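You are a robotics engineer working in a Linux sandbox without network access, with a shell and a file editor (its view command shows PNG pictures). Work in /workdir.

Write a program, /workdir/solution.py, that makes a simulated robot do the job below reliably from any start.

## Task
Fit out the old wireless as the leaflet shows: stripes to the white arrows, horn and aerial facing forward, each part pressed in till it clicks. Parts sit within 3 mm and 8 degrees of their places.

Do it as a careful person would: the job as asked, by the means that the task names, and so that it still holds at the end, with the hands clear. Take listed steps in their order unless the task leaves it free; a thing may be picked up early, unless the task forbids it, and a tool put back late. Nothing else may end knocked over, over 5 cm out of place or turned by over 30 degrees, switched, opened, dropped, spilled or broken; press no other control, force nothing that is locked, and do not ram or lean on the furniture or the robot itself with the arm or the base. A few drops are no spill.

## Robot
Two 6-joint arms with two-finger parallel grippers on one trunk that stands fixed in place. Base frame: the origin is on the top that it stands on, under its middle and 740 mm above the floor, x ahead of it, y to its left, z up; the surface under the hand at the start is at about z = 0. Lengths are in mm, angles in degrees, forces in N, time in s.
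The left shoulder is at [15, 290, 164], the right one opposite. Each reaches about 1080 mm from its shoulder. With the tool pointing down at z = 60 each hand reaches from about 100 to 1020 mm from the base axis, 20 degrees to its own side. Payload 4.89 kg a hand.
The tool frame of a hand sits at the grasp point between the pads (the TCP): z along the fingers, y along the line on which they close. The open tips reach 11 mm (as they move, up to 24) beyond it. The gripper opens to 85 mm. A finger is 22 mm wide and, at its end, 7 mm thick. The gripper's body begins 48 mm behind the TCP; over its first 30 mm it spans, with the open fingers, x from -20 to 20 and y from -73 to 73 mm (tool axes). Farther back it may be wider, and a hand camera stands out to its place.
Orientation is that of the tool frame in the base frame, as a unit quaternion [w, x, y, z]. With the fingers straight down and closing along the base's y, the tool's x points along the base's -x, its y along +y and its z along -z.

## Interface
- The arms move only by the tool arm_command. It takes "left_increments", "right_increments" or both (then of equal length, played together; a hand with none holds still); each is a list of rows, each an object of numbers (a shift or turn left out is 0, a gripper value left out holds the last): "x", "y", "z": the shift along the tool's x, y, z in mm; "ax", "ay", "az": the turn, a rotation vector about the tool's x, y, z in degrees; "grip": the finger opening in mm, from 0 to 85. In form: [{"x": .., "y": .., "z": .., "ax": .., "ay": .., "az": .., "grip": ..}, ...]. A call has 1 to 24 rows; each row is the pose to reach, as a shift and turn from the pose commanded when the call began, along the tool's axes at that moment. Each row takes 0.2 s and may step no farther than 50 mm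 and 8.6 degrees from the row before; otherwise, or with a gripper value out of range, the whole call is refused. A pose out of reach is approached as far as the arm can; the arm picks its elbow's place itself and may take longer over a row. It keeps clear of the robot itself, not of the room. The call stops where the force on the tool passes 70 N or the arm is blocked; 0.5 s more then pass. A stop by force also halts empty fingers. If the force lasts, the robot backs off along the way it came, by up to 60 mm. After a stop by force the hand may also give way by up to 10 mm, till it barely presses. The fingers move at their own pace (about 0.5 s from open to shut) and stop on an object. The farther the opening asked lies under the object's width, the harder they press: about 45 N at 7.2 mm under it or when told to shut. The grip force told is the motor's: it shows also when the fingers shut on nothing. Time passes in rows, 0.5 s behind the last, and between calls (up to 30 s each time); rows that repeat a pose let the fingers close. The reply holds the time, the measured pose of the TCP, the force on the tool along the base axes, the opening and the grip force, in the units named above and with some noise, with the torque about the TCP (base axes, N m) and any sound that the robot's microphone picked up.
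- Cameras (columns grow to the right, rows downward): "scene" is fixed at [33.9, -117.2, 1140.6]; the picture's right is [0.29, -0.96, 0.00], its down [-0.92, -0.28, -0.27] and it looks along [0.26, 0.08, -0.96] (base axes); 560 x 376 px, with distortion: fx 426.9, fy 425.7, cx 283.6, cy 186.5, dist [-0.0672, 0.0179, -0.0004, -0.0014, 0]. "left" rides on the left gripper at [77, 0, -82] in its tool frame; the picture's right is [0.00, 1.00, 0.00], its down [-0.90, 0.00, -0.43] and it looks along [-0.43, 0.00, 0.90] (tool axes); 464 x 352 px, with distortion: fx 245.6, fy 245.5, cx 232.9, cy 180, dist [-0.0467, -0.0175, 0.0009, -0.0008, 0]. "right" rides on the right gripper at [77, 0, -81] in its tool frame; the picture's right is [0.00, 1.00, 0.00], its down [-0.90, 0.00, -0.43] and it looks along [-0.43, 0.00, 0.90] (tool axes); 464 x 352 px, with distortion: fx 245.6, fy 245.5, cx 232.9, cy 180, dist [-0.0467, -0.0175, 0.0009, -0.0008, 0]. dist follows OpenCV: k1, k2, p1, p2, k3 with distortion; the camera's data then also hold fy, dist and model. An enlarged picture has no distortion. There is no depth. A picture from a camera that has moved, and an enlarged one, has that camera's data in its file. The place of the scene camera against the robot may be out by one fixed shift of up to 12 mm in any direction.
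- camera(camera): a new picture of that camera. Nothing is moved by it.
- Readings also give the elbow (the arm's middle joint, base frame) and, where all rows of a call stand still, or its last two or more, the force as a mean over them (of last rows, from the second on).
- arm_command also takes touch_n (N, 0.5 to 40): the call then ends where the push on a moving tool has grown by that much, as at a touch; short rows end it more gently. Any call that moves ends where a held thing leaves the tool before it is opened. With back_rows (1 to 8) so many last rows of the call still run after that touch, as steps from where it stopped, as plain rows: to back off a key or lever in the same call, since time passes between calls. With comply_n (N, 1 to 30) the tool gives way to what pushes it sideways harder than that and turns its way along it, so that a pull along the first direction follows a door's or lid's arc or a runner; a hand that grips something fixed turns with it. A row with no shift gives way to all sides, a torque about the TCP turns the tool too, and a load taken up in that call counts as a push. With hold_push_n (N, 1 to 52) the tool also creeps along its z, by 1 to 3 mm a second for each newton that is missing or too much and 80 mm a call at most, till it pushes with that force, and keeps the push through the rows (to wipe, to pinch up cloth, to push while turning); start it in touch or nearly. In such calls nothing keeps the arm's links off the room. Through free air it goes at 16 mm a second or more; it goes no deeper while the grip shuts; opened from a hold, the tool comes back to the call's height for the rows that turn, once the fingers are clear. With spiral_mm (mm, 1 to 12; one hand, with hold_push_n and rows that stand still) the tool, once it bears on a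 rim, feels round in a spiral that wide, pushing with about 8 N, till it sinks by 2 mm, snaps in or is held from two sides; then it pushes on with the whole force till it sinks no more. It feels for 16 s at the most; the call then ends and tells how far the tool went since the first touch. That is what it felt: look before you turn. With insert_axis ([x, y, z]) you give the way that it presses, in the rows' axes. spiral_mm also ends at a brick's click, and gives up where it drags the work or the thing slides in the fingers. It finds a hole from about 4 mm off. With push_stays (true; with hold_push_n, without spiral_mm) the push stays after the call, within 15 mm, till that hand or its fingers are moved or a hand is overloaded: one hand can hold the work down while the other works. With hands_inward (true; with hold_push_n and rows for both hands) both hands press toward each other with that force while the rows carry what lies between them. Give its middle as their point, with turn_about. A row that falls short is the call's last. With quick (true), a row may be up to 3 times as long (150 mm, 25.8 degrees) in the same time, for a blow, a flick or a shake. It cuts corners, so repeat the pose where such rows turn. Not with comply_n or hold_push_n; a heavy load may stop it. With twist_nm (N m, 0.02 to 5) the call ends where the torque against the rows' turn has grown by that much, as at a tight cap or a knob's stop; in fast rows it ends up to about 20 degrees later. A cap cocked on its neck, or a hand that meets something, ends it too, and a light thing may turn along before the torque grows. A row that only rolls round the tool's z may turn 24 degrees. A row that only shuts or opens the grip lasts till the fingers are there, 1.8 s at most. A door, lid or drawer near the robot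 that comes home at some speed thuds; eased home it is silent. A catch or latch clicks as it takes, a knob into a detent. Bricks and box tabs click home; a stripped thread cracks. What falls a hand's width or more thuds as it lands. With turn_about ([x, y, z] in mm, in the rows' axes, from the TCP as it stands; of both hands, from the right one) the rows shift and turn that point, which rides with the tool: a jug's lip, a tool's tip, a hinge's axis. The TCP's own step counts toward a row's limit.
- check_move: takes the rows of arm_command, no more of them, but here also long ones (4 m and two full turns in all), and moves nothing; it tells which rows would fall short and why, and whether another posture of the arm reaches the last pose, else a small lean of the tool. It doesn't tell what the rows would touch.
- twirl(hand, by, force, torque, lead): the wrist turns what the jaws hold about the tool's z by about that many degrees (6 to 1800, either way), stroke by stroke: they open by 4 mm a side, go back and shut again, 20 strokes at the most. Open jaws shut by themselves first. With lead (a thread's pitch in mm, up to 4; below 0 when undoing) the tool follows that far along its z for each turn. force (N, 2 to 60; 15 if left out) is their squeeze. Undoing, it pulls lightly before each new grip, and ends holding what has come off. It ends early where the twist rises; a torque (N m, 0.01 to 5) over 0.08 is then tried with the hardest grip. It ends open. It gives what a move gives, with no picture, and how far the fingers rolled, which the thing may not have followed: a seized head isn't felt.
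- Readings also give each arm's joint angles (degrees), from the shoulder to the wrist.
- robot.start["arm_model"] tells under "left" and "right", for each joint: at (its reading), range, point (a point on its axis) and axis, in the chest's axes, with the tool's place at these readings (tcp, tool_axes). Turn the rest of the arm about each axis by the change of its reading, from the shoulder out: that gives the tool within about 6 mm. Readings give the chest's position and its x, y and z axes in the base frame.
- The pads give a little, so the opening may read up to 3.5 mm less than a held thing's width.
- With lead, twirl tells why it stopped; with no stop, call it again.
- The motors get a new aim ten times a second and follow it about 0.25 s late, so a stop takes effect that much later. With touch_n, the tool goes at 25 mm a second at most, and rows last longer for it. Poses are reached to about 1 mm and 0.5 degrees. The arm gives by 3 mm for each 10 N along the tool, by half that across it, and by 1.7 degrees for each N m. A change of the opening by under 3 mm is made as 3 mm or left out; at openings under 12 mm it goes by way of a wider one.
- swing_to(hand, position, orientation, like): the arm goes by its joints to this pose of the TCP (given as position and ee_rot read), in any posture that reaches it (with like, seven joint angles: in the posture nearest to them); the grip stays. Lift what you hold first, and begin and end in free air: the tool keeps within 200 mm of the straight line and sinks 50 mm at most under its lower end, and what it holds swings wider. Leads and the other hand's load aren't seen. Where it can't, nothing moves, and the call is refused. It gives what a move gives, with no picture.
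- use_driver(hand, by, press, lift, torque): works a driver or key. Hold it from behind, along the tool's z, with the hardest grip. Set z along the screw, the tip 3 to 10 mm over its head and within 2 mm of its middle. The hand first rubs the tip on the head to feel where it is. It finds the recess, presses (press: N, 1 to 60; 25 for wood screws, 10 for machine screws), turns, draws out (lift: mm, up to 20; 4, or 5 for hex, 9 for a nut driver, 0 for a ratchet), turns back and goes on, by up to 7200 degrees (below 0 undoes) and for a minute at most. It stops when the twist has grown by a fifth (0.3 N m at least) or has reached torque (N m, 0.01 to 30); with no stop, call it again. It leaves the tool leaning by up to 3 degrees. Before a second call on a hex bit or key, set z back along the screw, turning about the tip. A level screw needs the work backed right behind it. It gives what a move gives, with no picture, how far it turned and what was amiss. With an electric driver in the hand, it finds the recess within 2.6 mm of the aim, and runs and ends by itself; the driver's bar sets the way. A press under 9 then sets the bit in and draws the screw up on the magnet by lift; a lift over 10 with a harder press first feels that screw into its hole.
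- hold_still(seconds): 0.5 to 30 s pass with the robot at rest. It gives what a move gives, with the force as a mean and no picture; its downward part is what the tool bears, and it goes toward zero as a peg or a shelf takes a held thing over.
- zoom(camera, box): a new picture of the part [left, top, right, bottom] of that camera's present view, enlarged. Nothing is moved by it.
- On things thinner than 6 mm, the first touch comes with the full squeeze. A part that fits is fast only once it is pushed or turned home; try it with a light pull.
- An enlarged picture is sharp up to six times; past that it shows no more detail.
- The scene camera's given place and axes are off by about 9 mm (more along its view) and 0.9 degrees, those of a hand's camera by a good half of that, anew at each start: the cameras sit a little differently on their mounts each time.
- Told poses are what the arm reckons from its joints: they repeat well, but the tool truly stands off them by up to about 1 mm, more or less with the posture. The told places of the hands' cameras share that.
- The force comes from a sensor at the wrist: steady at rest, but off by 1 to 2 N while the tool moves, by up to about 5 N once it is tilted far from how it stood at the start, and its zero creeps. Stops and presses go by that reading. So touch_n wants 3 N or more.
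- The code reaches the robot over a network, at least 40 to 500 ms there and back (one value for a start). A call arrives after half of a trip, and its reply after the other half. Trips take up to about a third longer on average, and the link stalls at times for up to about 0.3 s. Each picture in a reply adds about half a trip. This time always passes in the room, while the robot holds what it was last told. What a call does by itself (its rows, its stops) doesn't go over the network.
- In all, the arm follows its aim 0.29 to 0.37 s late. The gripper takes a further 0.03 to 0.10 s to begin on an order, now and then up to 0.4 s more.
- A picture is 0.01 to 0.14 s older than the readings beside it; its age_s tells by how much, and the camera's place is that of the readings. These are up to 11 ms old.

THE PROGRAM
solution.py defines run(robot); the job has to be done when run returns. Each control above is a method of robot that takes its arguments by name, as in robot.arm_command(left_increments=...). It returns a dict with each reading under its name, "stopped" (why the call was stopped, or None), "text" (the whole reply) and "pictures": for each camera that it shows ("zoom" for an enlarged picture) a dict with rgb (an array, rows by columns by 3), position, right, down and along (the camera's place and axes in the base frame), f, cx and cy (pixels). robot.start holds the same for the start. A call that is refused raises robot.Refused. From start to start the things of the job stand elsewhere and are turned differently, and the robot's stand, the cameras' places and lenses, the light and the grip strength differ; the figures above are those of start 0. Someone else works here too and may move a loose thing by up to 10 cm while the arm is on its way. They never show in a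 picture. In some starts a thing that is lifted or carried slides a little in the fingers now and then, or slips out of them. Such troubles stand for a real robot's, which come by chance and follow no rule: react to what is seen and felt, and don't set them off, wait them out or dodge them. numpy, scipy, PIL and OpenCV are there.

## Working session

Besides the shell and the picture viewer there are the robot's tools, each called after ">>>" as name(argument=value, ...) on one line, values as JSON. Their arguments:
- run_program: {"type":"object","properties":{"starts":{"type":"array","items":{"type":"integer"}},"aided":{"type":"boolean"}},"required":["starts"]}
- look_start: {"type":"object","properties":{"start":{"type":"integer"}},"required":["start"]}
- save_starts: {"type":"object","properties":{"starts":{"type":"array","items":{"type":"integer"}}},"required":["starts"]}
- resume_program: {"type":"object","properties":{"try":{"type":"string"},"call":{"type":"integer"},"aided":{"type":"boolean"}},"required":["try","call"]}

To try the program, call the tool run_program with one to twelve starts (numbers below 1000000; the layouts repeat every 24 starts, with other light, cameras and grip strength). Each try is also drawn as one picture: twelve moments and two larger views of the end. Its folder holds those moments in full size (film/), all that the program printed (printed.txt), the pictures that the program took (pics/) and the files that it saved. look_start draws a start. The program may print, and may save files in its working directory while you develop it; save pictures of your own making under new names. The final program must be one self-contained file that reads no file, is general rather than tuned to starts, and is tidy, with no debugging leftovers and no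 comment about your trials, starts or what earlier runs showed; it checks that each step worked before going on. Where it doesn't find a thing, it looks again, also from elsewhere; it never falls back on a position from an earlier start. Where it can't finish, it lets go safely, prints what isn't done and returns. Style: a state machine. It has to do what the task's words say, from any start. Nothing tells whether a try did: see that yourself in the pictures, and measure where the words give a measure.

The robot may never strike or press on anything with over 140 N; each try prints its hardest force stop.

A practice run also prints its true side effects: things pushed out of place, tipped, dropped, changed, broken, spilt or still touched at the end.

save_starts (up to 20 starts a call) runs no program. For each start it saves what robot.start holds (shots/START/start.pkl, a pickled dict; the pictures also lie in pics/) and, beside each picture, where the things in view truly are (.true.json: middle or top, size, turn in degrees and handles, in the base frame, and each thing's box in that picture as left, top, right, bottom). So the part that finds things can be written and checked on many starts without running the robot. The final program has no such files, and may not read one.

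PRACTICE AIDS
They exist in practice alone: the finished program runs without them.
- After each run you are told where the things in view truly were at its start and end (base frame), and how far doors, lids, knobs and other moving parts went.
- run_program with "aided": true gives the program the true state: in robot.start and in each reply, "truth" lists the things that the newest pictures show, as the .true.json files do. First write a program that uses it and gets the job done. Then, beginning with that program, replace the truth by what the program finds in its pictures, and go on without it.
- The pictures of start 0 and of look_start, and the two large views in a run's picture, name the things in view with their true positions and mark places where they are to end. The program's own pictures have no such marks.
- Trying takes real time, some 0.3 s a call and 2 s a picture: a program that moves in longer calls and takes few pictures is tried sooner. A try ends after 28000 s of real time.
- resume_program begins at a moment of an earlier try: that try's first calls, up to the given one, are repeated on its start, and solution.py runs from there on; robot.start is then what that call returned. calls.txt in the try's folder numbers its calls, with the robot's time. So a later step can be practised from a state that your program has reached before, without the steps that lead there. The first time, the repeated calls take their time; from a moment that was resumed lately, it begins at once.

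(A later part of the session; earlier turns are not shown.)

```bash
cd /workdir; cat src/a_geom.py src/b_shape.py src/c_models.py src/c_parts.py
```

```text
from functools import cached_property
from itertools import compress

import cv2
import numpy as np
from scipy import ndimage
from scipy.optimize import least_squares
from scipy.sparse.csgraph import dijkstra
from scipy.spatial import ConvexHull
from scipy.spatial.transform import Rotation

# ---------------------------------------------------------------- poses (4 x 4, mm)

X, Y, Z = np.eye(3)


def pose(rot=None, at=(0, 0, 0)):
    t = np.eye(4)
    if rot is not None:
        t[:3, :3] = rot
    t[:3, 3] = at
    return t


def shift(x=0.0, y=0.0, z=0.0):
    return pose(at=(x, y, z))


def turn(axis, degrees):
    return pose(Rotation.from_rotvec(np.radians(degrees) * np.asarray(axis, float)).as_matrix())


def inv(t):
    back = np.zeros_like(t)
    back[..., :3, :3] = np.swapaxes(t[..., :3, :3], -1, -2)
    back[..., :3, 3:] = -back[..., :3, :3] @ t[..., :3, 3:]
    back[..., 3, 3] = 1
    return back


def nudge(v):
    """The pose for a shift v[:3] and a rotation vector v[3:6] in radians."""
    return pose(Rotation.from_rotvec(v[3:6]).as_matrix(), v[:3])


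def apply(t, points):
    return np.asarray(points, float) @ t[:3, :3].T + t[:3, 3]


def unit(v):
    v = np.asarray(v, float)
    return v / np.maximum(np.linalg.norm(v, axis=-1, keepdims=True), 1e-9)


def frame(z, y_hint, at=(0, 0, 0)):
    """The pose with this z axis whose y axis lies nearest to the hint."""
    z = unit(z)
    x = np.cross(y_hint, z)
    if np.linalg.norm(x) < 1e-6:
        x = np.cross(np.roll(z, 1) * (1, -1, 2), z)
    x = unit(x)
    return pose(np.column_stack([x, np.cross(z, x), z]), at)


def angle(a, b):
    return np.degrees(np.arccos(np.clip((unit(a) * unit(b)).sum(-1), -1, 1)))


def gap(a, b):
    """Distance and angle between two poses."""
    cos = ((a[..., :3, :3] * b[..., :3, :3]).sum((-1, -2)) - 1) / 2
    return np.linalg.norm(a[..., :3, 3] - b[..., :3, 3], axis=-1), np.degrees(np.arccos(np.clip(cos, -1, 1)))


def blend(a, b, share):
    d = inv(a) @ b
    return a @ nudge(np.r_[d[:3, 3], Rotation.from_matrix(d[:3, :3]).as_rotvec()] * share)


def heading(v):
    return np.degrees(np.arctan2(v[1], v[0]))


def wrap(degrees, period=360.0):
    return (degrees + period / 2) % period - period / 2


def slant(bearing, lean):
    """Unit vectors that lean from the vertical toward a bearing."""
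    bearing, lean = np.broadcast_arrays(np.radians(bearing), np.radians(lean))
    return np.stack([np.cos(bearing) * np.sin(lean), np.sin(bearing) * np.sin(lean), np.cos(lean)], -1)


# ---------------------------------------------------------------- shapes

def lathe(colour, profile, at=np.eye(4), sides=28):
    """A turned piece from (radius, height) pairs, as a colour and a stack of rings."""
    a = np.arange(sides) * 2 * np.pi / sides
    return colour, apply(at, [np.column_stack([r * np.cos(a), r * np.sin(a), 0 * a + z]) for r, z in profile])


def rod(colour, radius, low, high, at=np.eye(4), sides=28):
    return lathe(colour, [(0, low), (radius, low), (radius, high), (0, high)], at, sides)


def block(colour, xs, ys, zs, at=np.eye(4)):
    square = np.array([(xs[0], ys[0]), (xs[1], ys[0]), (xs[1], ys[1]), (xs[0], ys[1])], float)
    middle = np.tile(square.mean(0), (4, 1))
    rings = [np.c_[xy, np.full(4, z)] for xy, z in ((middle, zs[0]), (square, zs[0]), (square, zs[1]), (middle, zs[1]))]
    return colour, apply(at, rings)


def tube(colour, path, sides=20):
    """A bent pipe through (y, z, radius) stations in the plane x = 0."""
    path = np.array(path, float)
    centres = np.c_[np.zeros(len(path)), path[:, :2]]
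    ways = np.gradient(centres, axis=0)
    return colour, np.array([lathe(colour, [(r, 0)], frame(w, np.cross(w, X), c), sides)[1][0]
                             for c, w, r in zip(centres, ways, path[:, 2])])


class Shape:
    """A rigid thing: its edges and skin for matching pictures, and a distance field.

    The last few pieces, as many as unseen, only take up room."""

    def __init__(self, pieces, cell=1.0, unseen=0):
        self.pieces, self.cell = pieces, cell
        edges, skin = [], []
        for colour, rings in pieces[:len(pieces) - unseen]:
            edges += self._edges(COLOURS.index(colour), rings)
            skin.append(self._skin(COLOURS.index(colour), rings))
        self.edge_at, self.edge_way, self.edge_faces, self.edge_sides, self.edge_colour = \
            (np.concatenate(column) for column in zip(*edges))
        self.edge_sharp = (self.edge_faces[:, 0] * self.edge_faces[:, 1]).sum(1) < 0.6
        self.skin_at, self.skin_normal, self.skin_area, self.skin_colour = \
            (np.concatenate(column) for column in zip(*skin))
        self._bound(np.concatenate([rings.reshape(-1, 3) for _, rings in pieces]))

    def _bound(self, corners):
        self.low, self.high = corners.min(0), corners.max(0)
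        self.middle = (self.low + self.high) / 2
        self.reach = np.linalg.norm(corners - self.middle, axis=1).max()
        self.corners = corners[ConvexHull(corners).vertices]
        self.origin = self.low - 12 * self.cell

    @staticmethod
    def _faces(rings):
        after = np.roll(rings, -1, 1)
        normals = np.cross(after[1:] - rings[:-1], rings[1:] - after[:-1])
        return after, normals / 2, (rings[1:] + rings[:-1] + after[1:] + after[:-1]) / 4

    def _edges(self, colour, rings):
        after, normals, centres = self._faces(rings)
        normals, found = unit(normals), []
        along = (rings[:-1], rings[1:], normals, np.roll(normals, 1, 1), centres, np.roll(centres, 1, 1))
        around = (rings[1:-1], after[1:-1], normals[:-1], normals[1:], centres[:-1], centres[1:])
        for group in (along, around):
            a, b, n1, n2, c1, c2 = (v.reshape(-1, 3) for v in group)
            count = np.ceil(np.linalg.norm(b - a, axis=1) / 2.5).astype(int) * ((n1 * n2).sum(1) < 0.9999)
            i = np.repeat(np.arange(len(a)), count)
            share = (np.arange(len(i)) - np.repeat(np.cumsum(count) - count, count) + 0.5) / count[i]
            sides = np.stack([c1, c2], 1) - ((a + b) / 2)[:, None]
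            found.append((a[i] + (b - a)[i] * share[:, None], (b - a)[i] / count[i, None],
                          np.stack([n1, n2], 1)[i], unit(sides)[i], np.full(len(i), colour)))
        return found

    def _skin(self, colour, rings):
        after, normals, _ = self._faces(rings)
        a, b, c, d, normals = (v.reshape(-1, 3) for v in (rings[:-1], after[:-1], rings[1:], after[1:], normals))
        area = np.linalg.norm(normals, axis=1)
        count = int(np.clip(area.sum() / 12, 12, 1500))
        steps = (np.arange(count) + 0.5)[:, None]
        i = np.searchsorted(np.cumsum(area), steps[:, 0] * area.sum() / count)
        u, v = steps * 0.7549 % 1, steps * 0.5698 % 1
        points = (a[i] * (1 - u) + b[i] * u) * (1 - v) + (c[i] * (1 - u) + d[i] * u) * v
        return points, unit(normals[i]), np.full(count, area.sum() / count), np.full(count, colour)

    def _fill(self, inside):
        for _, rings in self.pieces:
            for pair in zip(rings[:-1], rings[1:]):
                points = np.concatenate(pair)
                if np.linalg.svd(points - points.mean(0))[1][2] < 0.01:
                    continue
                planes = np.unique(ConvexHull(points).equations.round(4), axis=0)
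                box = tuple(slice(int(a), int(b) + 2) for a, b in
                            zip(*((np.array([points.min(0), points.max(0)]) - self.origin) / self.cell)))
                cells = np.moveaxis(np.mgrid[box], 0, -1) * self.cell + self.origin
                inside[box] |= (cells @ planes[:, :3].T + planes[:, 3]).max(-1) <= 0.01

    @cached_property
    def _field(self):
        inside = np.zeros(np.ceil((self.high - self.low) / self.cell).astype(int) + 25, bool)
        self._fill(inside)
        field = np.where(inside, 0.5 - ndimage.distance_transform_edt(inside), ndimage.distance_transform_edt(~inside) - 0.5)
        return (field * self.cell).astype(np.float32)

    def distance(self, points):
        """Signed distance from points in the shape's own frame to its skin."""
        cells = (points - self.origin) / self.cell
        near = np.clip(np.rint(cells), 0, np.array(self._field.shape) - 1).astype(int)
        beyond = np.maximum(np.abs(cells - near) - 0.5, 0)
        beyond = np.sqrt((beyond * beyond).sum(-1)) * self.cell
        value = self._field[near[..., 0], near[..., 1], near[..., 2]]
        return np.where(beyond > 0, np.hypot(value, beyond + 0.5 * np.minimum(beyond, 24 * self.cell)), value)

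    def hides(self, place, points, eye, depth=0.9):
        """Which points (base frame) this shape, standing at place, hides from the eye."""
        back = inv(place)
        points, eye = apply(back, points), apply(back, eye)
        rays = unit(eye - points)
        nearest = ((self.middle - points) * rays).sum(1)
        miss = np.linalg.norm(points + rays * nearest[:, None] - self.middle, axis=1)
        half = np.sqrt(np.maximum(self.reach ** 2 - miss ** 2, 0))
        run, end = np.maximum(nearest - half, 1.0), np.minimum(nearest + half, np.linalg.norm(eye - points, axis=1) - 25)
        hidden, live = np.zeros(len(points), bool), np.flatnonzero((half > 0) & (run < end))
        while len(live):
            clear = self.distance(points[live] + rays[live] * run[live, None])
            hidden[live] = clear < -depth * self.cell
            run[live] += np.maximum(clear, 2.0 * self.cell)
            live = live[~hidden[live] & (run[live] < end[live])]
        return hidden

    @cached_property
    def looks(self):
        """A few skin points of each colour, and the area that each shows toward each of many directions."""
        groups = [np.flatnonzero(self.skin_colour == colour) for colour in np.unique(self.skin_colour)]
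        picks = [group[np.linspace(0, len(group) - 1, min(len(group), 70)).astype(int)] for group in groups]
        areas = np.concatenate([np.full(len(pick), self.skin_area[group].sum() / len(pick)) for pick, group in zip(picks, groups)])
        i, k = np.concatenate(picks), np.arange(150)
        sights = slant(137.5 * k, np.degrees(np.arccos(1 - (k + 0.5) / 75)))
        weights = [areas * np.maximum(self.skin_normal[i] @ s, 0) ** 2 * ~self.hides(np.eye(4), self.skin_at[i], self.middle + 400 * s) for s in sights]
        return self.skin_at[i], self.skin_colour[i], np.cumsum([0] + [len(pick) for pick in picks[:-1]]), sights, np.array(weights)

    def gap(self, place, balls):
        """The least gap between this shape at place and each of a stack of ball sets."""
        local = apply(inv(place), balls[..., :3])
        outside = np.maximum(np.abs(local - self.middle) - (self.high - self.low) / 2, 0)
        gaps = np.sqrt((outside * outside).sum(-1)) - balls[..., 3]
        near = gaps < 30
        if near.any():
            gaps[near] = np.maximum(self.distance(local[near]) - balls[..., 3][near], np.where(outside[near].any(-1), gaps[near], -99))
        return gaps.min(-1)

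    def balls(self, count=150, radius=2.0):
        points = np.concatenate([self.skin_at[::max(1, len(self.skin_at) // count)], self.corners[::3]])
        return np.c_[points, np.full(len(points), radius)]


class Heap(Shape):
    """Something shapeless that only takes up room, given by the cells that it fills."""

    def __init__(self, points, cell):
        self.points, self.cell = points, cell
        self._bound(np.concatenate([points - cell, points + cell]))

    def _fill(self, inside):
        inside[tuple(np.rint((self.points - self.origin) / self.cell).astype(int).T)] = True


# ---------------------------------------------------------------- the things of the job
# A part's frame has its origin at the foot, z up as it is fitted and its front (the stripe) toward -y.
# The set's frame lies in its top, x along it and the front toward -y.

# For each material: log red/green, log green/blue and log brightness, their spreads, and how common it is.
PALETTE = {"other": (0.1, 0.1, 4.8, 0.45, 0.45, 0.6, 6), "brown": (0.24, 0.14, 4.42, 0.075, 0.07, 0.22, 3),
           "blue": (-0.32, -0.55, 4.9, 0.10, 0.11, 0.3, 1), "red": (0.72, 0.04, 4.62, 0.17, 0.11, 0.25, 2),
           "yellow": (0.11, 0.88, 5.02, 0.06, 0.14, 0.2, 1), "green": (-0.5, 0.31, 4.78, 0.11, 0.09, 0.25, 1),
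           "brass": (0.21, 0.70, 4.72, 0.09, 0.20, 0.33, 2), "black": (0.0, 0.0, 4.3, 0.055, 0.06, 0.27, 8),
           "cream": (-0.02, 0.085, 5.32, 0.055, 0.05, 0.22, 6), "steel": (0.0, 0.0, 4.98, 0.07, 0.08, 0.32, 5),
           "wood": (0.1, 0.21, 5.15, 0.05, 0.05, 0.25, 6), "board": (0.03, 0.16, 5.13, 0.045, 0.045, 0.22, 12),
           "table": (0.32, 0.38, 4.78, 0.06, 0.085, 0.28, 20)}
COLOURS = list(PALETTE)
SHADED = np.array([COLOURS.index({"cream": "board", "brown": "black"}.get(colour, "other")) for colour in COLOURS])
SET_TOP = 72.0


def valve_shape(bulb):
    return Shape([lathe("brown", [(0, 11), (12.2, 11), (13, 12), (13, 37), (11.9, 37.01)]),
                  lathe(bulb, [(11.9, 37), (14.3, 49), (16.8, 61), (17.4, 70), (15.5, 80), (10, 87.5), (2.5, 90.5), (1.3, 95), (0, 95)]),
                  rod("other", 8.5, 0, 11, sides=12)], unseen=1)


def coil_shape(colour, radius):
    rim = radius - 0.3
    ring = lathe(colour, [(12.3, -7.6), (rim, -7.6), (rim, 7.6), (12.3, 7.6), (12.3, -7.6)], shift(z=26 + radius) @ turn(X, 90))
    pins = [rod("steel", 2, 0, 12, shift(x), 10) for x in (-9.5, 9.5)]
    return Shape([ring, block("brown", (-15.7, 15.7), (-8, 8), (12, 26.7)), *pins])


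def knob_shape(radius):
    top = 0.8 * radius
    body = lathe("cream", [(0, 0), (radius, 0), (radius, 3), (top + 0.6, 3.5), (top, 22), (0, 22)])
    return Shape([body, block("red", (-1.3, 1.3), (-top + 0.3, 0), (22, 22.3))])


def horn_shape():
    neck = [(0, 44, 5), (9.5, 62.5, 6.5), (28, 80.5, 8.6), (37.5, 100, 10.2), (34, 116, 11.8), (22, 122.5, 13)]
    bell = [(13.3, 0), (16.9, 15), (22.6, 28), (30.3, 38), (42, 45), (30, 38.01)]
    return Shape([rod("steel", 4, 0, 20, sides=16), lathe("black", [(0, 20), (16, 20), (16, 42.5), (14.5, 44), (0, 44)]),
                  tube("brass", neck), lathe("brass", bell, shift(0, 22, 122.5) @ turn(X, 84.5))])


def aerial_shape():
    return Shape([rod("steel", 4, 0, 20, sides=16), lathe("cream", [(0, 20), (11, 20), (11, 48.5), (9.5, 50), (0, 50)]),
                  block("wood", (-4, 4), (-4, 4), (50, 188)), block("wood", (-48, 48), (-4, 4), (136, 144)),
                  *[block("red", (-26, 26), (-5, 5), (19.5, 32), shift(z=140) @ turn(Y, a)) for a in (45, 135, 225, 315)]])


def set_shape():
    cups = [lathe("other", [(17, 0), (17, 14), (13.7, 14), (13.7, 0)], shift(x, 58)) for x in (-78, -26, 26, 78)]
    posts = [rod("other", 11, 0, 22, shift(x, 58)) for x in (-137.5, 137.5)]
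    spindles = [rod("other", 3, 0, 12, shift(x, -58), 10) for x in (-100, 0, 100)]
    return Shape([block("other", (-162, 162), (-91, 91), (-SET_TOP, 0)),
                  block("other", (-168, 168), (-97, 97), (-SET_TOP, -60)), *cups, *posts, *spindles], 1.5)


def board_shape(blocks):
    return Shape([block("board", (-115, 115), (-140, 140), (0, 12))]
                 + [block("wood", (x - a, x + a), (y - b, y + b), (12, top)) for x, y, a, b, top in blocks], 1.0)


def leaflet_shape(half_width):
    """The room that the sloping leaflet takes up at the table's far side."""
    return Shape([block("other", (0, 312), (-half_width, half_width), (-160, 0), shift(492) @ turn(Y, -60.5))], 5.0)


def unseen_shape(top):
    """The room in which parts may stand that have not been found yet."""
    return Shape([block("other", (150, 520), (-560, 560), (0, top))], 8.0)


def set_marks():
    """The flat marks on the set's top: x, y, half length, half width, angle."""
    marks = [(x, 35.25, 3.4, 3.2, 0) for x in (-78, -26, 26, 78)]
    for x, r in ((-100, 20), (0, 26), (100, 20)):
        marks += [(x + r * np.sin(np.radians(a)), r * np.cos(np.radians(a)) - 58, 2.4, 0.7, 90 - a) for a in np.linspace(-135, 135, 11)]
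        marks.append((x, -60.65 - r, 3.4, 3.2, 0))
    for x in (-90, 0, 90):
        marks += [(x, y, 21.3, 2.2, 0) for y in (-11.5, 11.5)] + [(x + side, 0, 4.2, 4.2, 0) for side in (-9.5, 9.5)]
    return np.array(marks, float)


MARKS = set_marks()


class Thing:
    """Something on the table; its place is None while it is not known."""

    def __init__(self, name, shape, place=None, opaque=True):
        self.name, self.shape, self.place, self.opaque, self.holes = name, shape, place, opaque, []

    @property
    def middle(self):
        return apply(self.place, self.shape.middle)


class Site:
    """Where a part may be gripped: across its axis if it is round, else along it; only a firm site can press the part home.

    Any grip on it has its cost, and pressing by it the toll besides."""

    def __init__(self, at, axis, width, round=True, firm=True, cost=0.0, toll=0.0):
        self.at, self.axis, self.width, self.round = np.array(at, float), unit(axis), width, round
        self.firm, self.cost, self.toll = firm, cost, toll


class Part(Thing):
    """A part with its seats in the set's frame, the length of its way into them and its grip sites.

    It is looked for by its keys, patches of one colour (colour, middle, radius),
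    and rests with one of the directions ups of its own frame pointing up."""

    def __init__(self, kind, name, shape, keys, ups, seats, plunge, sites):
        super().__init__(name, shape)
        self.kind, self.keys, self.ups, self.seats, self.plunge, self.sites = kind, keys, ups, seats, plunge, sites
        self.step = name if kind == "valve" else kind
        self.balls, self.seat, self.traces, self.setbacks = shape.balls(), None, [], 0
        self.front_known = kind != "valve"

    def lose(self):
        """Forgets the part's place, but for a trace at which to begin looking."""
        self.traces.append(self.middle)
        self.place = None


def list_parts():
    """The parts in the leaflet's order."""
    def valve(name, shape, bulb, xs):
        sites = [Site((0, 0, 69), Z, 34.6), Site((0, 0, 60), Z, 33.6, firm=False, cost=0.3), Site((0, 0, 24), Z, 26, firm=False)]
        return Part("valve", name, shape, [("brown", (0, 0, 24), 11), (bulb, (0, 0, 66), 15)], (X, Z), [shift(x, 58, -11) for x in xs], 25, sites)

    def coil(colour, radius, x):
        centre = (0, 0, 26 + radius)
        sites = [Site((0, 0, 9 + 2 * radius), Y, 15.2, round=False), Site(centre, Y, 2 * radius, cost=0.6),
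                 Site((0, 0, 17), X, 32, round=False, firm=False)]
        return Part("coil", colour + " coil", coil_shape(colour, radius), [(colour, centre, 0.8 * radius)], (Y, Z, X),
                    [shift(x, 0, -12) @ turn(Z, a) for a in (0, 180)], 12, sites)

    def knob(name, radius, xs):
        return Part("knob", name, knob_shape(radius), [("red", (0, -0.4 * radius, 22), 4)], (Z, *slant(range(0, 360, 60), 28)),
                    [shift(x, -58, 0.5) for x in xs], 11.5, [Site((0, 0, 14), Z, 1.62 * radius)])

    chrome = valve_shape("steel")
    horn_sites = [Site((0, 0, 32), Z, 32), Site((0, 30, 84), (0, 0.55, 0.83), 18, toll=1.5), Site((0, 37, 104), Z, 21, toll=1.5)]
    aerial_sites = [Site((0, 0, 170), Y, 10, round=False), Site((0, 0, 36), Z, 22, cost=0.5)]
    return [*(valve("radio valve", chrome, "steel", (-78, -26, 26)) for _ in range(3)),
            valve("output valve", valve_shape("blue"), "blue", (78,)),
            coil("red", 24, -90), coil("yellow", 28, 0), coil("green", 32, 90),
            knob("large knob", 22, (0,)), knob("small knob", 16, (-100, 100)), knob("small knob", 16, (-100, 100)),
            Part("horn", "horn", horn_shape(), [("black", (0, 0, 32), 13), ("brass", (0, -10, 125), 32)], (Y, X, -X, Z, X + Y, Y - X), [shift(-137.5, 58, 2)], 20, horn_sites),
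            Part("aerial", "aerial", aerial_shape(), [("red", (0, 0, 140), 36)], (Z, Y),
                 [shift(137.5, 58, 2) @ turn(Z, a) for a in (0, 180)], 20, aerial_sites)]


def list_boards():
    """The two boards, each with the holes (kind of part, place of its foot) in which parts may stand."""
    valves = Thing("valve board", board_shape([(0, 25, 65, 20, 26), (0, 100, 65, 20, 26), (50, -85, 20, 20, 36)]))
    valves.holes = [("valve", (x, y, 15.5)) for x in (-40, 40) for y in (25, 100)] + [("horn", (50, -85, 16))]
    coils = Thing("coil board", board_shape([(0, 0, 115, 14, 26), (0, 100, 20, 20, 36)]))
    coils.holes = [("coil", (x, 0, 14)) for x in (-75, 0, 75)] + [("aerial", (0, 100, 16))]
    return [valves, coils]
```

```bash
cd /workdir; cat src/g_arm.py src/h_world.py src/i_rig.py
```

```text
# ---------------------------------------------------------------- the arms
# Joint vectors hold the six moving joints in degrees; functions take whole stacks of them.

UPPER_ARM, FOREARM, SHOULDER_OUT, WRIST_OUT, WRIST_AHEAD, HAND = 425.0, 392.0, 138.0, 134.0, 100.0, 242.0
CAMERA = frame((-0.43, 0, 0.903), (-0.903, 0, -0.43), (77, 0, -81.5))


def tip_reach(width):
    """How far the finger tips lie beyond the TCP at this opening."""
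    return np.sqrt(57.15 ** 2 - (width / 2 - 5.35) ** 2) - 32.6


def hand_balls(width):
    """The gripper as balls (x, y, z, radius) in the tool frame; the first PAD_BALLS are the fingers' ends."""
    y, z = width / 2, tip_reach(width)
    ends = [(x, y + 3.5, z - back, 3.9) for x in (-7.7, 0, 7.7) for back in (3.3, 10, 17, 24, 31)]
    ends += [(0, y + 8, z - back, 6) for back in (12, 21, 30)]
    links = [(x, y + out, z - back, 11) for x in (-6, 6) for out, back in ((8, 44), (23, 49))]
    links += [(0, (y + 25) * (1 - s) + 62 * s, (z - 52) * (1 - s) - 80 * s, 15) for s in (0.35, 0.7, 1)]
    links += [(x, y / 2 + 9, z / 2 - 66, 10) for x in (-10, 10)] + [(0, 14, -66, 19), (0, 24, -86, 23)]
    body = [(0, 0, -66, 19), (0, 0, -120, 43), (0, 0, -150, 43), (50, 0, -118, 14), (79, 0, -97, 27),
            (-43, -7, -92, 15), (-43, 7, -92, 15), (-40, 0, -108, 20)]
    ends, links = np.array(ends), np.array(links)
    return np.concatenate([ends, ends * (1, -1, 1, 1), links, links * (1, -1, 1, 1), body])


PAD_BALLS = 36


def place_balls(poses, balls):
    """Balls given in one frame, carried to each of a stack of poses."""
    centres = np.einsum("nij,kj->nki", poses[:, :3, :3], balls[:, :3]) + poses[:, None, :3, 3]
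    return np.concatenate([centres, np.broadcast_to(balls[:, 3:], centres.shape[:2] + (1,))], -1)


def ball_gap(a, b):
    """The least gap between stacks of balls (n, k, 4) and (n or 1, m, 4)."""
    p, q = a[..., :3], b[..., :3]
    square = (p * p).sum(-1)[:, :, None] + (q * q).sum(-1)[:, None] - 2 * p @ q.transpose(0, 2, 1)
    return (np.sqrt(np.maximum(square, 0)) - a[:, :, None, 3] - b[:, None, :, 3]).min((1, 2), initial=999)


class Arm:
    """Kinematics of one arm in its elbow-up, wrist-forward posture."""

    def __init__(self, name, start):
        model = start["arm_model"][name]
        self.side = -1.0 if name == "left" else 1.0
        self.base = np.asarray(start["chest position"], float) + model["point"][0]
        self.range = np.delete(np.array(model["range"], float), 2, 0) + (4, -4)
        self.range[4] = (24, 156)

    def _plane(self, j1):
        h = self.side * np.radians(j1)
        return np.stack([np.cos(h), np.sin(h), 0 * h], -1), np.stack([-np.sin(h), np.cos(h), 0 * h], -1)

    def _chain(self, q):
        ahead, across = self._plane(q[:, 0])
        j2, j4, j5, j6, j7 = np.radians(q[:, 1:].T)[..., None]
        elbow = self.base + UPPER_ARM * (np.sin(j2) * ahead + np.cos(j2) * Z)
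        wrist = elbow + FOREARM * (np.sin(j2 + j4) * ahead + np.cos(j2 + j4) * Z)
        axis = np.cos(j2 + j4 - j5) * ahead - np.sin(j2 + j4 - j5) * Z
        out = self.side * across
        z = np.cos(j6) * out + np.sin(j6) * np.cross(across, axis)
        x = -np.cos(j7) * axis - self.side * np.sin(j7) * np.cross(z, axis)
        return out, elbow, wrist, axis, x, z

    def tools(self, q):
        out, _, wrist, axis, x, z = self._chain(np.atleast_2d(q))
        t = np.tile(np.eye(4), (len(x), 1, 1))
        t[:, :3] = np.stack([x, np.cross(z, x), z, wrist + WRIST_OUT * out + WRIST_AHEAD * axis + HAND * z], -1)
        return t

    def joints(self, tools):
        """Joint vectors for a stack of tool poses, and which of them can be reached."""
        tools = np.reshape(tools, (-1, 4, 4))
        x, z = tools[:, :3, 0], tools[:, :3, 2]
        centre = tools[:, :3, 3] - HAND * z - self.base
        radius = np.hypot(centre[:, 0], centre[:, 1])
        j1 = wrap(np.degrees(self.side * np.arctan2(centre[:, 1], centre[:, 0]) - np.arcsin(WRIST_OUT / np.maximum(radius, WRIST_OUT))))
        ahead, across = self._plane(j1)
        axis = unit(np.cross(z, across))
        wrist = centre - WRIST_AHEAD * axis
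        a, b = (wrist * ahead).sum(1), wrist[:, 2]
        j4 = np.arccos(np.clip((a * a + b * b - UPPER_ARM ** 2 - FOREARM ** 2) / (2 * UPPER_ARM * FOREARM), -1, 1))
        j2 = np.arctan2(a, b) - np.arctan2(FOREARM * np.sin(j4), UPPER_ARM + FOREARM * np.cos(j4))
        j5 = j2 + j4 - np.arctan2(-axis[:, 2], (axis * ahead).sum(1))
        j6 = np.arccos(np.clip(self.side * (z * across).sum(1), -1, 1))
        j7 = np.arctan2(-self.side * (x * np.cross(z, axis)).sum(1), -(x * axis).sum(1))
        q = np.column_stack([j1, *np.degrees([j2, j4, j5, j6, j7])])
        q[:, 3] = wrap(q[:, 3] - 100) + 100
        return q, self.allows(q) & (radius > WRIST_OUT + 35)

    def allows(self, q):
        return ((q >= self.range[:, 0]) & (q <= self.range[:, 1])).all(-1) & (q[..., 2] > 18)

    def link_balls(self, q):
        """The links as three stacks of balls: shoulder and upper arm, forearm, wrist."""
        out, elbow, wrist, axis, _, z = self._chain(np.atleast_2d(q))
        centre = wrist + WRIST_OUT * out + WRIST_AHEAD * axis
        upper = [(self.base + o * out, 63) for o in (30, 75, 118, 158)] + [(elbow + o * out, 62) for o in (25, 85, 145)]
        upper += [(self.base + (elbow - self.base) * s + SHOULDER_OUT * out, 54) for s in np.linspace(0.14, 0.86, 7)]
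        fore = [(elbow + (wrist - elbow) * s + 7 * out, 46) for s in np.linspace(0.15, 0.88, 7)]
        hand = [(wrist + o * out, 48) for o in (-5, 65, WRIST_OUT)] + [(centre - o * axis, 48) for o in (120, 50, 0)]
        hand += [(centre + o * z, 46) for o in (-22, 45)]
        return [np.stack([np.c_[p, np.full(len(p), r)] for p, r in group], 1) for group in (upper, fore, hand)]

    def column(self):
        return np.array([(*self.base[:2], z, r) for z, r in ((20, 80), (70, 70), (120, 66), (170, 68))], float)


# ---------------------------------------------------------------- what stands where, and ways between

TRAVEL_GAP = 18.0
TRAVEL_FLOOR = 160.0
LINK_FLOOR = 95.0
SHOULDER_BULGE = 23.0
JOINT_MM = np.array([7.0, 8.0, 6.5, 4.5, 4.5, 1.6])
MAST = np.array([(-0.25 * (z - 100), 0, z, 24) for z in range(100, 900, 30)]
                + [(x, 0, 80, 36) for x in range(-100, 71, 28)] + [(0, 0, 25, 55)], float)


class Hand:
    """One arm as last read, with its camera's mount and the part it holds (at pose hold in the tool frame)."""

    def __init__(self, name, start):
        self.name, self.arm, self.mount = name, Arm(name, start), np.eye(4)
        self.gains = np.ones(3, np.float32)
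        self.other = self.load = self.site = self.hold = None

    def read(self, reply):
        w, x, y, z = reply[self.name + "_ee_rot"]
        self.tool = pose(Rotation.from_quat([x, y, z, w]).as_matrix(), reply[self.name + "_position"])
        self.q = np.delete(np.array(reply[self.name + "_joint angles"], float), 2)
        self.width = float(np.clip(reply[self.name + "_width"], 0, 85))
        self.squeeze = reply[self.name + "_finger_force"]
        self.force = np.array(reply[self.name + "_wrist_force"], float)

    def end_balls(self):
        """The gripper and its load as balls in the tool frame."""
        balls = hand_balls(self.width)
        if self.load:
            balls = np.concatenate([balls, place_balls(self.hold[None], self.load.balls)[0]])
        return balls

    def balls(self, q=None, ends=None):
        q = self.q if q is None else q
        ends = place_balls(self.arm.tools(q), self.end_balls() if ends is None else ends)
        return np.concatenate([ends, *self.arm.link_balls(q), self.arm.column()[None]], 1)[0]


class World:
    def __init__(self, things):
        self.things = things
        self.dice = np.random.default_rng(0)

    def standing(self, skip=()):
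        """The shapes and places of the things that hide what lies behind them."""
        return [(t.shape, t.place) for t in self.things if t.place is not None and t.opaque and t not in skip]

    def room(self, balls, skip=()):
        """The least gap from each of a stack of ball sets to the table and the things on it."""
        least = (balls[..., 2] - balls[..., 3]).min(1)
        low, high = (balls[..., :3] - balls[..., 3:]).min(1), (balls[..., :3] + balls[..., 3:]).max(1)
        for shape, place in ((t.shape, t.place) for t in self.things if t.place is not None and t not in skip):
            corners = apply(place, shape.corners)
            near = ((low < corners.max(0) + 30) & (high > corners.min(0) - 30)).all(1)
            if near.any():
                least[near] = np.minimum(least[near], shape.gap(place, balls[near]))
        return np.minimum(least, 30.0)

    def arm_room(self, hand, q, ends, others):
        """The least gap that the links keep from everything, and the gripper from the robot, less a reserve."""
        upper, fore, wrist = hand.arm.link_balls(q)
        ends = place_balls(hand.arm.tools(q), ends)
        fixed = np.concatenate([MAST, others])[None]
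        own = np.concatenate([upper, np.broadcast_to(hand.arm.column(), (len(upper), 4, 4))], 1)
        return np.min([self.room(np.concatenate([fore, wrist], 1)) - 6, 5 * self.room(upper[:, :4] + (0, 0, 0, SHOULDER_BULGE)),
                       (wrist[..., 2] - wrist[..., 3]).min(1) - LINK_FLOOR,
                       ball_gap(np.concatenate([upper, fore, wrist, ends], 1), fixed) - 6,
                       ball_gap(np.concatenate([wrist[:, 2:], ends], 1), own) - 6,
                       ball_gap(ends, fore) + 4], 0)

    def clearance(self, hand, q, others, ends=None):
        q, ends = np.atleast_2d(q), hand.end_balls() if ends is None else ends
        return np.minimum(self.room(place_balls(hand.arm.tools(q), ends)), self.arm_room(hand, q, ends, others))

    def route(self, hand, goal):
        """Joint vectors that lead from where the hand is to the goal in free air, or None."""
        arm, others, ends = hand.arm, hand.other.balls(), np.array([hand.q, goal])
        tips = arm.tools(ends)
        tight = np.minimum(self.clearance(hand, ends, others) - 1.5, TRAVEL_GAP)

        def free(q):
            tools = arm.tools(q)
            away = np.array([np.add(*(np.array(gap(tools, tip)) * [[1], [1.5]])) for tip in tips])
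            need = np.minimum((tight[:, None] + 0.2 * away).min(0), TRAVEL_GAP)
            at = tools[:, :3, 3]
            high = at[:, 2] > np.minimum((tips[:, 2, 3:] + 0.25 * away).min(0) - 4, TRAVEL_FLOOR)
            inside = ((at > (60, -720, 0)) & (at < (760, 720, 700))).all(1) | (away.min(0) < 120)
            return (self.clearance(hand, q, others) >= need) & high & inside

        def passable(a, b):
            return free(np.linspace(a, b, int(np.abs(b - a) @ JOINT_MM / 22) + 3)).all()

        if passable(*ends):
            return [goal]
        lifted = [shift(z=up) @ tip @ shift(z=-back) for tip in tips for up, back in ((50, 0), (0, 50), (110, 0), (60, 60), (190, 0))]
        q, ok = arm.joints(np.array(lifted))
        nodes = np.concatenate([ends, q[ok]])
        for spread in (0.4, 0.8, 1.3):
            share = self.dice.random((120, 1))
            q = ends[0] * (1 - share) + ends[1] * share + self.dice.normal(0, spread, (120, 6)) * (25, 18, 25, 25, 20, 40) - (0, 6, 8, 8, 0, 0)
            q = q[arm.allows(q)]
            nodes = np.concatenate([nodes, q[free(q)][:22]])
            cost = np.linalg.norm((nodes[:, None] - nodes) * JOINT_MM, axis=-1) + 120
            checked = set()
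            while len(checked) < 260:
                before = dijkstra(cost, indices=0, return_predecessors=True)[1]
                if before[1] < 0:
                    break
                path = [1]
                while path[0]:
                    path.insert(0, before[path[0]])
                for i, j in zip(path, path[1:]):
                    if (i, j) not in checked:
                        checked.add((i, j))
                        if not passable(nodes[i], nodes[j]):
                            cost[i, j] = cost[j, i] = 0
                            break
                else:
                    return list(nodes[path[1:]])
        return None


# ---------------------------------------------------------------- driving the robot

DOWN = pose(np.diag([-1.0, 1.0, -1.0]))
OUTLOOKS = slant(np.r_[0, np.tile(np.arange(0, 360, 30), 4)], np.r_[0, np.repeat((18, 34, 50, 66), 12)])
ATTITUDES = np.array([turn(Z, yaw) @ DOWN @ turn(Y, pitch) for yaw in range(0, 360, 20) for pitch in (25, 0, -20, -40)])


class Setback(Exception):
    """A step did not work as it should."""


class Rig:
    """The robot's calls, in terms of poses and views."""

    def __init__(self, robot, world):
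        self.robot, self.world, self.clicks = robot, world, 0
        self.hands = [Hand(name, robot.start) for name in ("left", "right")]
        self.hands[0].other, self.hands[1].other = self.hands[::-1]
        self.read(robot.start)

    def read(self, reply):
        for hand in self.hands:
            hand.read(reply)
        self.clicks += sum("snap" in line for line in reply.get("text", "").splitlines() if line.startswith("heard"))
        return reply

    def command(self, hand, rows, **options):
        return self.read(self.robot.arm_command(**{hand.name + "_increments": rows}, **options))

    def wait(self, seconds=0.5):
        return self.read(self.robot.hold_still(seconds=seconds))

    def grip(self, hand, width):
        return self.command(hand, [{"grip": float(np.clip(width, 0, 85))}])

    def play(self, hand, tools, **options):
        """Runs through these tool poses and comes to rest; gives the reason for a stop, if any."""
        base = hand.tool
        for first in range(0, len(tools), 24):
            steps = inv(base) @ np.array(tools[first:first + 24])
            numbers = np.c_[steps[:, :3, 3], Rotation.from_matrix(steps[:, :3, :3]).as_rotvec(degrees=True)]
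            reply = self.command(hand, [dict(zip(("x", "y", "z", "ax", "ay", "az"), map(float, row))) for row in numbers], **options)
            if reply["stopped"]:
                return reply["stopped"]
            base = base @ steps[-1]
        for _ in range(6):
            before = hand.tool
            if max(gap(before, base)) < 1.2:
                break
            self.wait()
            if max(gap(before, hand.tool)) < 0.4:
                break
        return None

    def glide(self, hand, goal, step=20.0, **options):
        """Moves in a straight line, by step mm a row at most."""
        far, wide = gap(hand.tool, goal)
        count = int(max(far / step, wide / min(step / 2, 7))) + 1
        return self.play(hand, [blend(hand.tool, goal, (k + 1) / count) for k in range(count)] + [goal], **options)

    def follow(self, hand, path):
        """Moves along joint-space legs, easing into each corner."""
        tools, begin = [], hand.q
        error = hand.tool @ inv(hand.arm.tools(begin)[0])
        for end in path:
            line = np.linspace(begin, end, 60)
            poses = error @ hand.arm.tools(line)
            far, wide = gap(poses[1:], poses[:-1])
            effort = np.r_[0, np.cumsum(np.max([far / 36, wide / 7.5, np.abs(end - begin).max() / 59 / 9 + 0 * far], 0) + 1e-6)]
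            marks = np.r_[np.linspace(0, effort[-1], int(effort[-1]) + 2)[1:]]
            marks = np.r_[marks[:-1], marks[-1] - 0.3 * marks[0], marks[-1], marks[-1]]
            tools += list(error @ hand.arm.tools(begin + np.interp(marks, effort, np.linspace(0, 1, 60))[:, None] * (end - begin)))
            begin = end
        return self.play(hand, tools)

    def rest_postures(self, hand):
        q = np.array([(j1, j2, j4, j2 + j4, 90, np.clip(hand.q[5], -120, 120)) for j1 in (-85, -50, -20, 10, 35) for j2, j4 in ((-30, 90), (-15, 50))])
        return q[self.world.clearance(hand, q, hand.other.arm.column()) > 8]

    def make_way(self, hand, postures):
        """Sends the other arm to rest if it is near any of these postures of the hand and holds nothing."""
        mine = np.concatenate([hand.balls(q) for q in postures])[None]
        if not hand.other.load and ball_gap(mine, hand.other.balls()[None])[0] < 32:
            self.send_to_rest(hand.other, mine)

    def send_to_rest(self, hand, keep_from):
        rests = self.rest_postures(hand)
        gaps = np.array([min(ball_gap(keep_from, hand.balls(q)[None])[0], 60) for q in rests])
        for k in np.argsort(np.abs(rests - hand.q) @ JOINT_MM - 60 * gaps)[:4]:
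            path = self.world.route(hand, rests[k])
            if path:
                return self.follow(hand, path)
        return None

    def travel(self, hand, goal, then=()):
        """Brings the tool to the goal through free air; then lists the tool poses that it will go on to."""
        q, ok = hand.arm.joints(np.array([goal, *then]))
        if not ok[0]:
            raise Setback("a pose is out of reach")
        self.make_way(hand, q)
        for attempt in range(3):
            if np.less(gap(hand.tool, goal), (4, 2)).all():
                return
            path = self.world.route(hand, q[0]) if self.world.clearance(hand, q[0], hand.other.balls())[0] > -1 else None
            if path:
                stop = self.follow(hand, path)
                self.check_load(hand)
                if stop:
                    self.glide(hand, shift(z=15) @ hand.tool, 6, touch_n=20)
                    raise Setback("something is in the arm's way")
            elif attempt == 0 and not hand.other.load:
                self.send_to_rest(hand.other, np.concatenate([hand.balls(p) for p in np.linspace(hand.q, q[0], 4)])[None])
        if gap(hand.tool, goal)[0] > 8:
            raise Setback("there is no free way")

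    def holds(self, hand, site):
        return hand.squeeze > 8 and abs(hand.width + 1 - site.width) < 6

    def check_load(self, hand):
        if hand.load and not self.holds(hand, hand.site):
            raise Setback("it has slipped in the fingers")

    def look(self, hand, target=None, radius=0.0):
        """A picture from the hand's camera as it stands, enlarged to a ball round the target."""
        camera, box = hand.tool @ CAMERA @ hand.mount, None
        if target is not None:
            x, y, z = apply(inv(camera), target)
            half = np.clip(245.6 * radius * np.linalg.norm([x, y, z]) / max(z, 1) ** 2, 30, 176) * np.array([464 / 352, 1])
            middle = np.clip(np.array([x, y]) * 245.6 / max(z, 1) + (232, 179), half, (464, 352) - half)
            box = [float(v) for v in np.r_[middle - half, middle + half]] if half[1] < 165 else None
        reply = self.robot.zoom(camera=hand.name, box=box) if box else self.robot.camera(camera=hand.name)
        robot = np.concatenate([h.balls(ends=hand_balls(h.width) + (0, 0, 0, 1.5)) for h in self.hands] + [MAST])
        return View(reply["pictures"]["zoom" if box else hand.name], hand, robot)

    def framed(self, hand, cameras, target, radius):
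        """Which camera poses have the ball round the target in the picture and clear of the fingers."""
        local = np.einsum("nji,nj->ni", cameras[:, :3, :3], target - cameras[:, :3, 3])
        size = np.degrees(np.arcsin(np.minimum(radius / np.linalg.norm(local, axis=1), 1)))
        inside = (np.degrees(np.arctan2(np.abs(local[:, :2]), local[:, 2:])) + size[:, None] < (42, 35)).all(1)
        fingers = place_balls(inv(CAMERA)[None], hand.end_balls())[0]
        fingers = fingers[fingers[:, 2] > 35]
        apart = angle(local[:, None], fingers[:, :3]) - np.degrees(np.arcsin(fingers[:, 3] / np.linalg.norm(fingers[:, :3], axis=1)))
        return inside & (apart.min(1) > size)

    def seek_view(self, hands, target, radius, distance, worth, core=None, probes=None, blockers=()):
        """Goes to the free camera pose that is worth most for the way there, and takes a picture of the target.

        The ball of radius core has to be in the picture, and the probe points should not be hidden."""
        target, options = np.asarray(target, float), []
        probes = target[None] if probes is None else probes
        busy = np.concatenate([MAST] + [h.balls(ends=hand_balls(h.width)) if h.load else h.arm.column() for h in self.hands])
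        hidden = [np.any([behind_balls(busy, probes, eye)] + [shape.hides(place, probes, eye) for shape, place in blockers], 0).mean()
                  for eye in target + OUTLOOKS * distance]
        scales = np.repeat((1, 1.25, 1.55), len(OUTLOOKS))
        cameras = np.repeat((ATTITUDES @ CAMERA)[None], len(scales), 0)
        cameras[..., :3, 3] = (target + np.tile(OUTLOOKS, (3, 1)) * distance * scales[:, None])[:, None]
        cameras, flaws = cameras.reshape(-1, 4, 4), np.repeat(3 * np.tile(hidden, 3) + 0.6 * (scales - 1), len(ATTITUDES))
        for hand in hands:
            q, ok = hand.arm.joints(cameras @ inv(CAMERA))
            ok[ok] = self.framed(hand, cameras[ok], target, core or radius)
            value = worth(cameras[ok]) - flaws[ok] - np.abs(q[ok] - hand.q) @ JOINT_MM / 3000
            options += [(v, hand, posture, camera[:3, 3]) for v, posture, camera in zip(value, q[ok], cameras[ok])]
        options.sort(key=lambda option: -option[0])
        for first in range(0, min(len(options), 2400), 80):
            good = []
            for hand in hands:
                mine = [option for option in options[first:first + 80] if option[1] is hand]
                postures, others = np.reshape([option[2] for option in mine], (-1, 6)), hand.other.balls()
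                now, later = (self.world.clearance(hand, postures, balls) > TRAVEL_GAP + 2 for balls in (others, others if hand.other.load else hand.other.arm.column()))
                for (v, _, q, eye), free, links in zip(*(compress(items, later) for items in (mine, now, np.concatenate(hand.arm.link_balls(postures), 1)))):
                    screen = np.concatenate([links, others]) if free and not hand.other.load else links
                    good.append((v - 0.4 * (not free) - 3 * behind_balls(screen, probes, eye).mean(), hand, q))
            for _, hand, q in sorted(good, key=lambda option: -option[0])[:2]:
                try:
                    self.travel(hand, hand.arm.tools(q)[0])
                except Setback:
                    continue
                return self.look(hand, target, radius)
        raise Setback("there is no place to look from")
```

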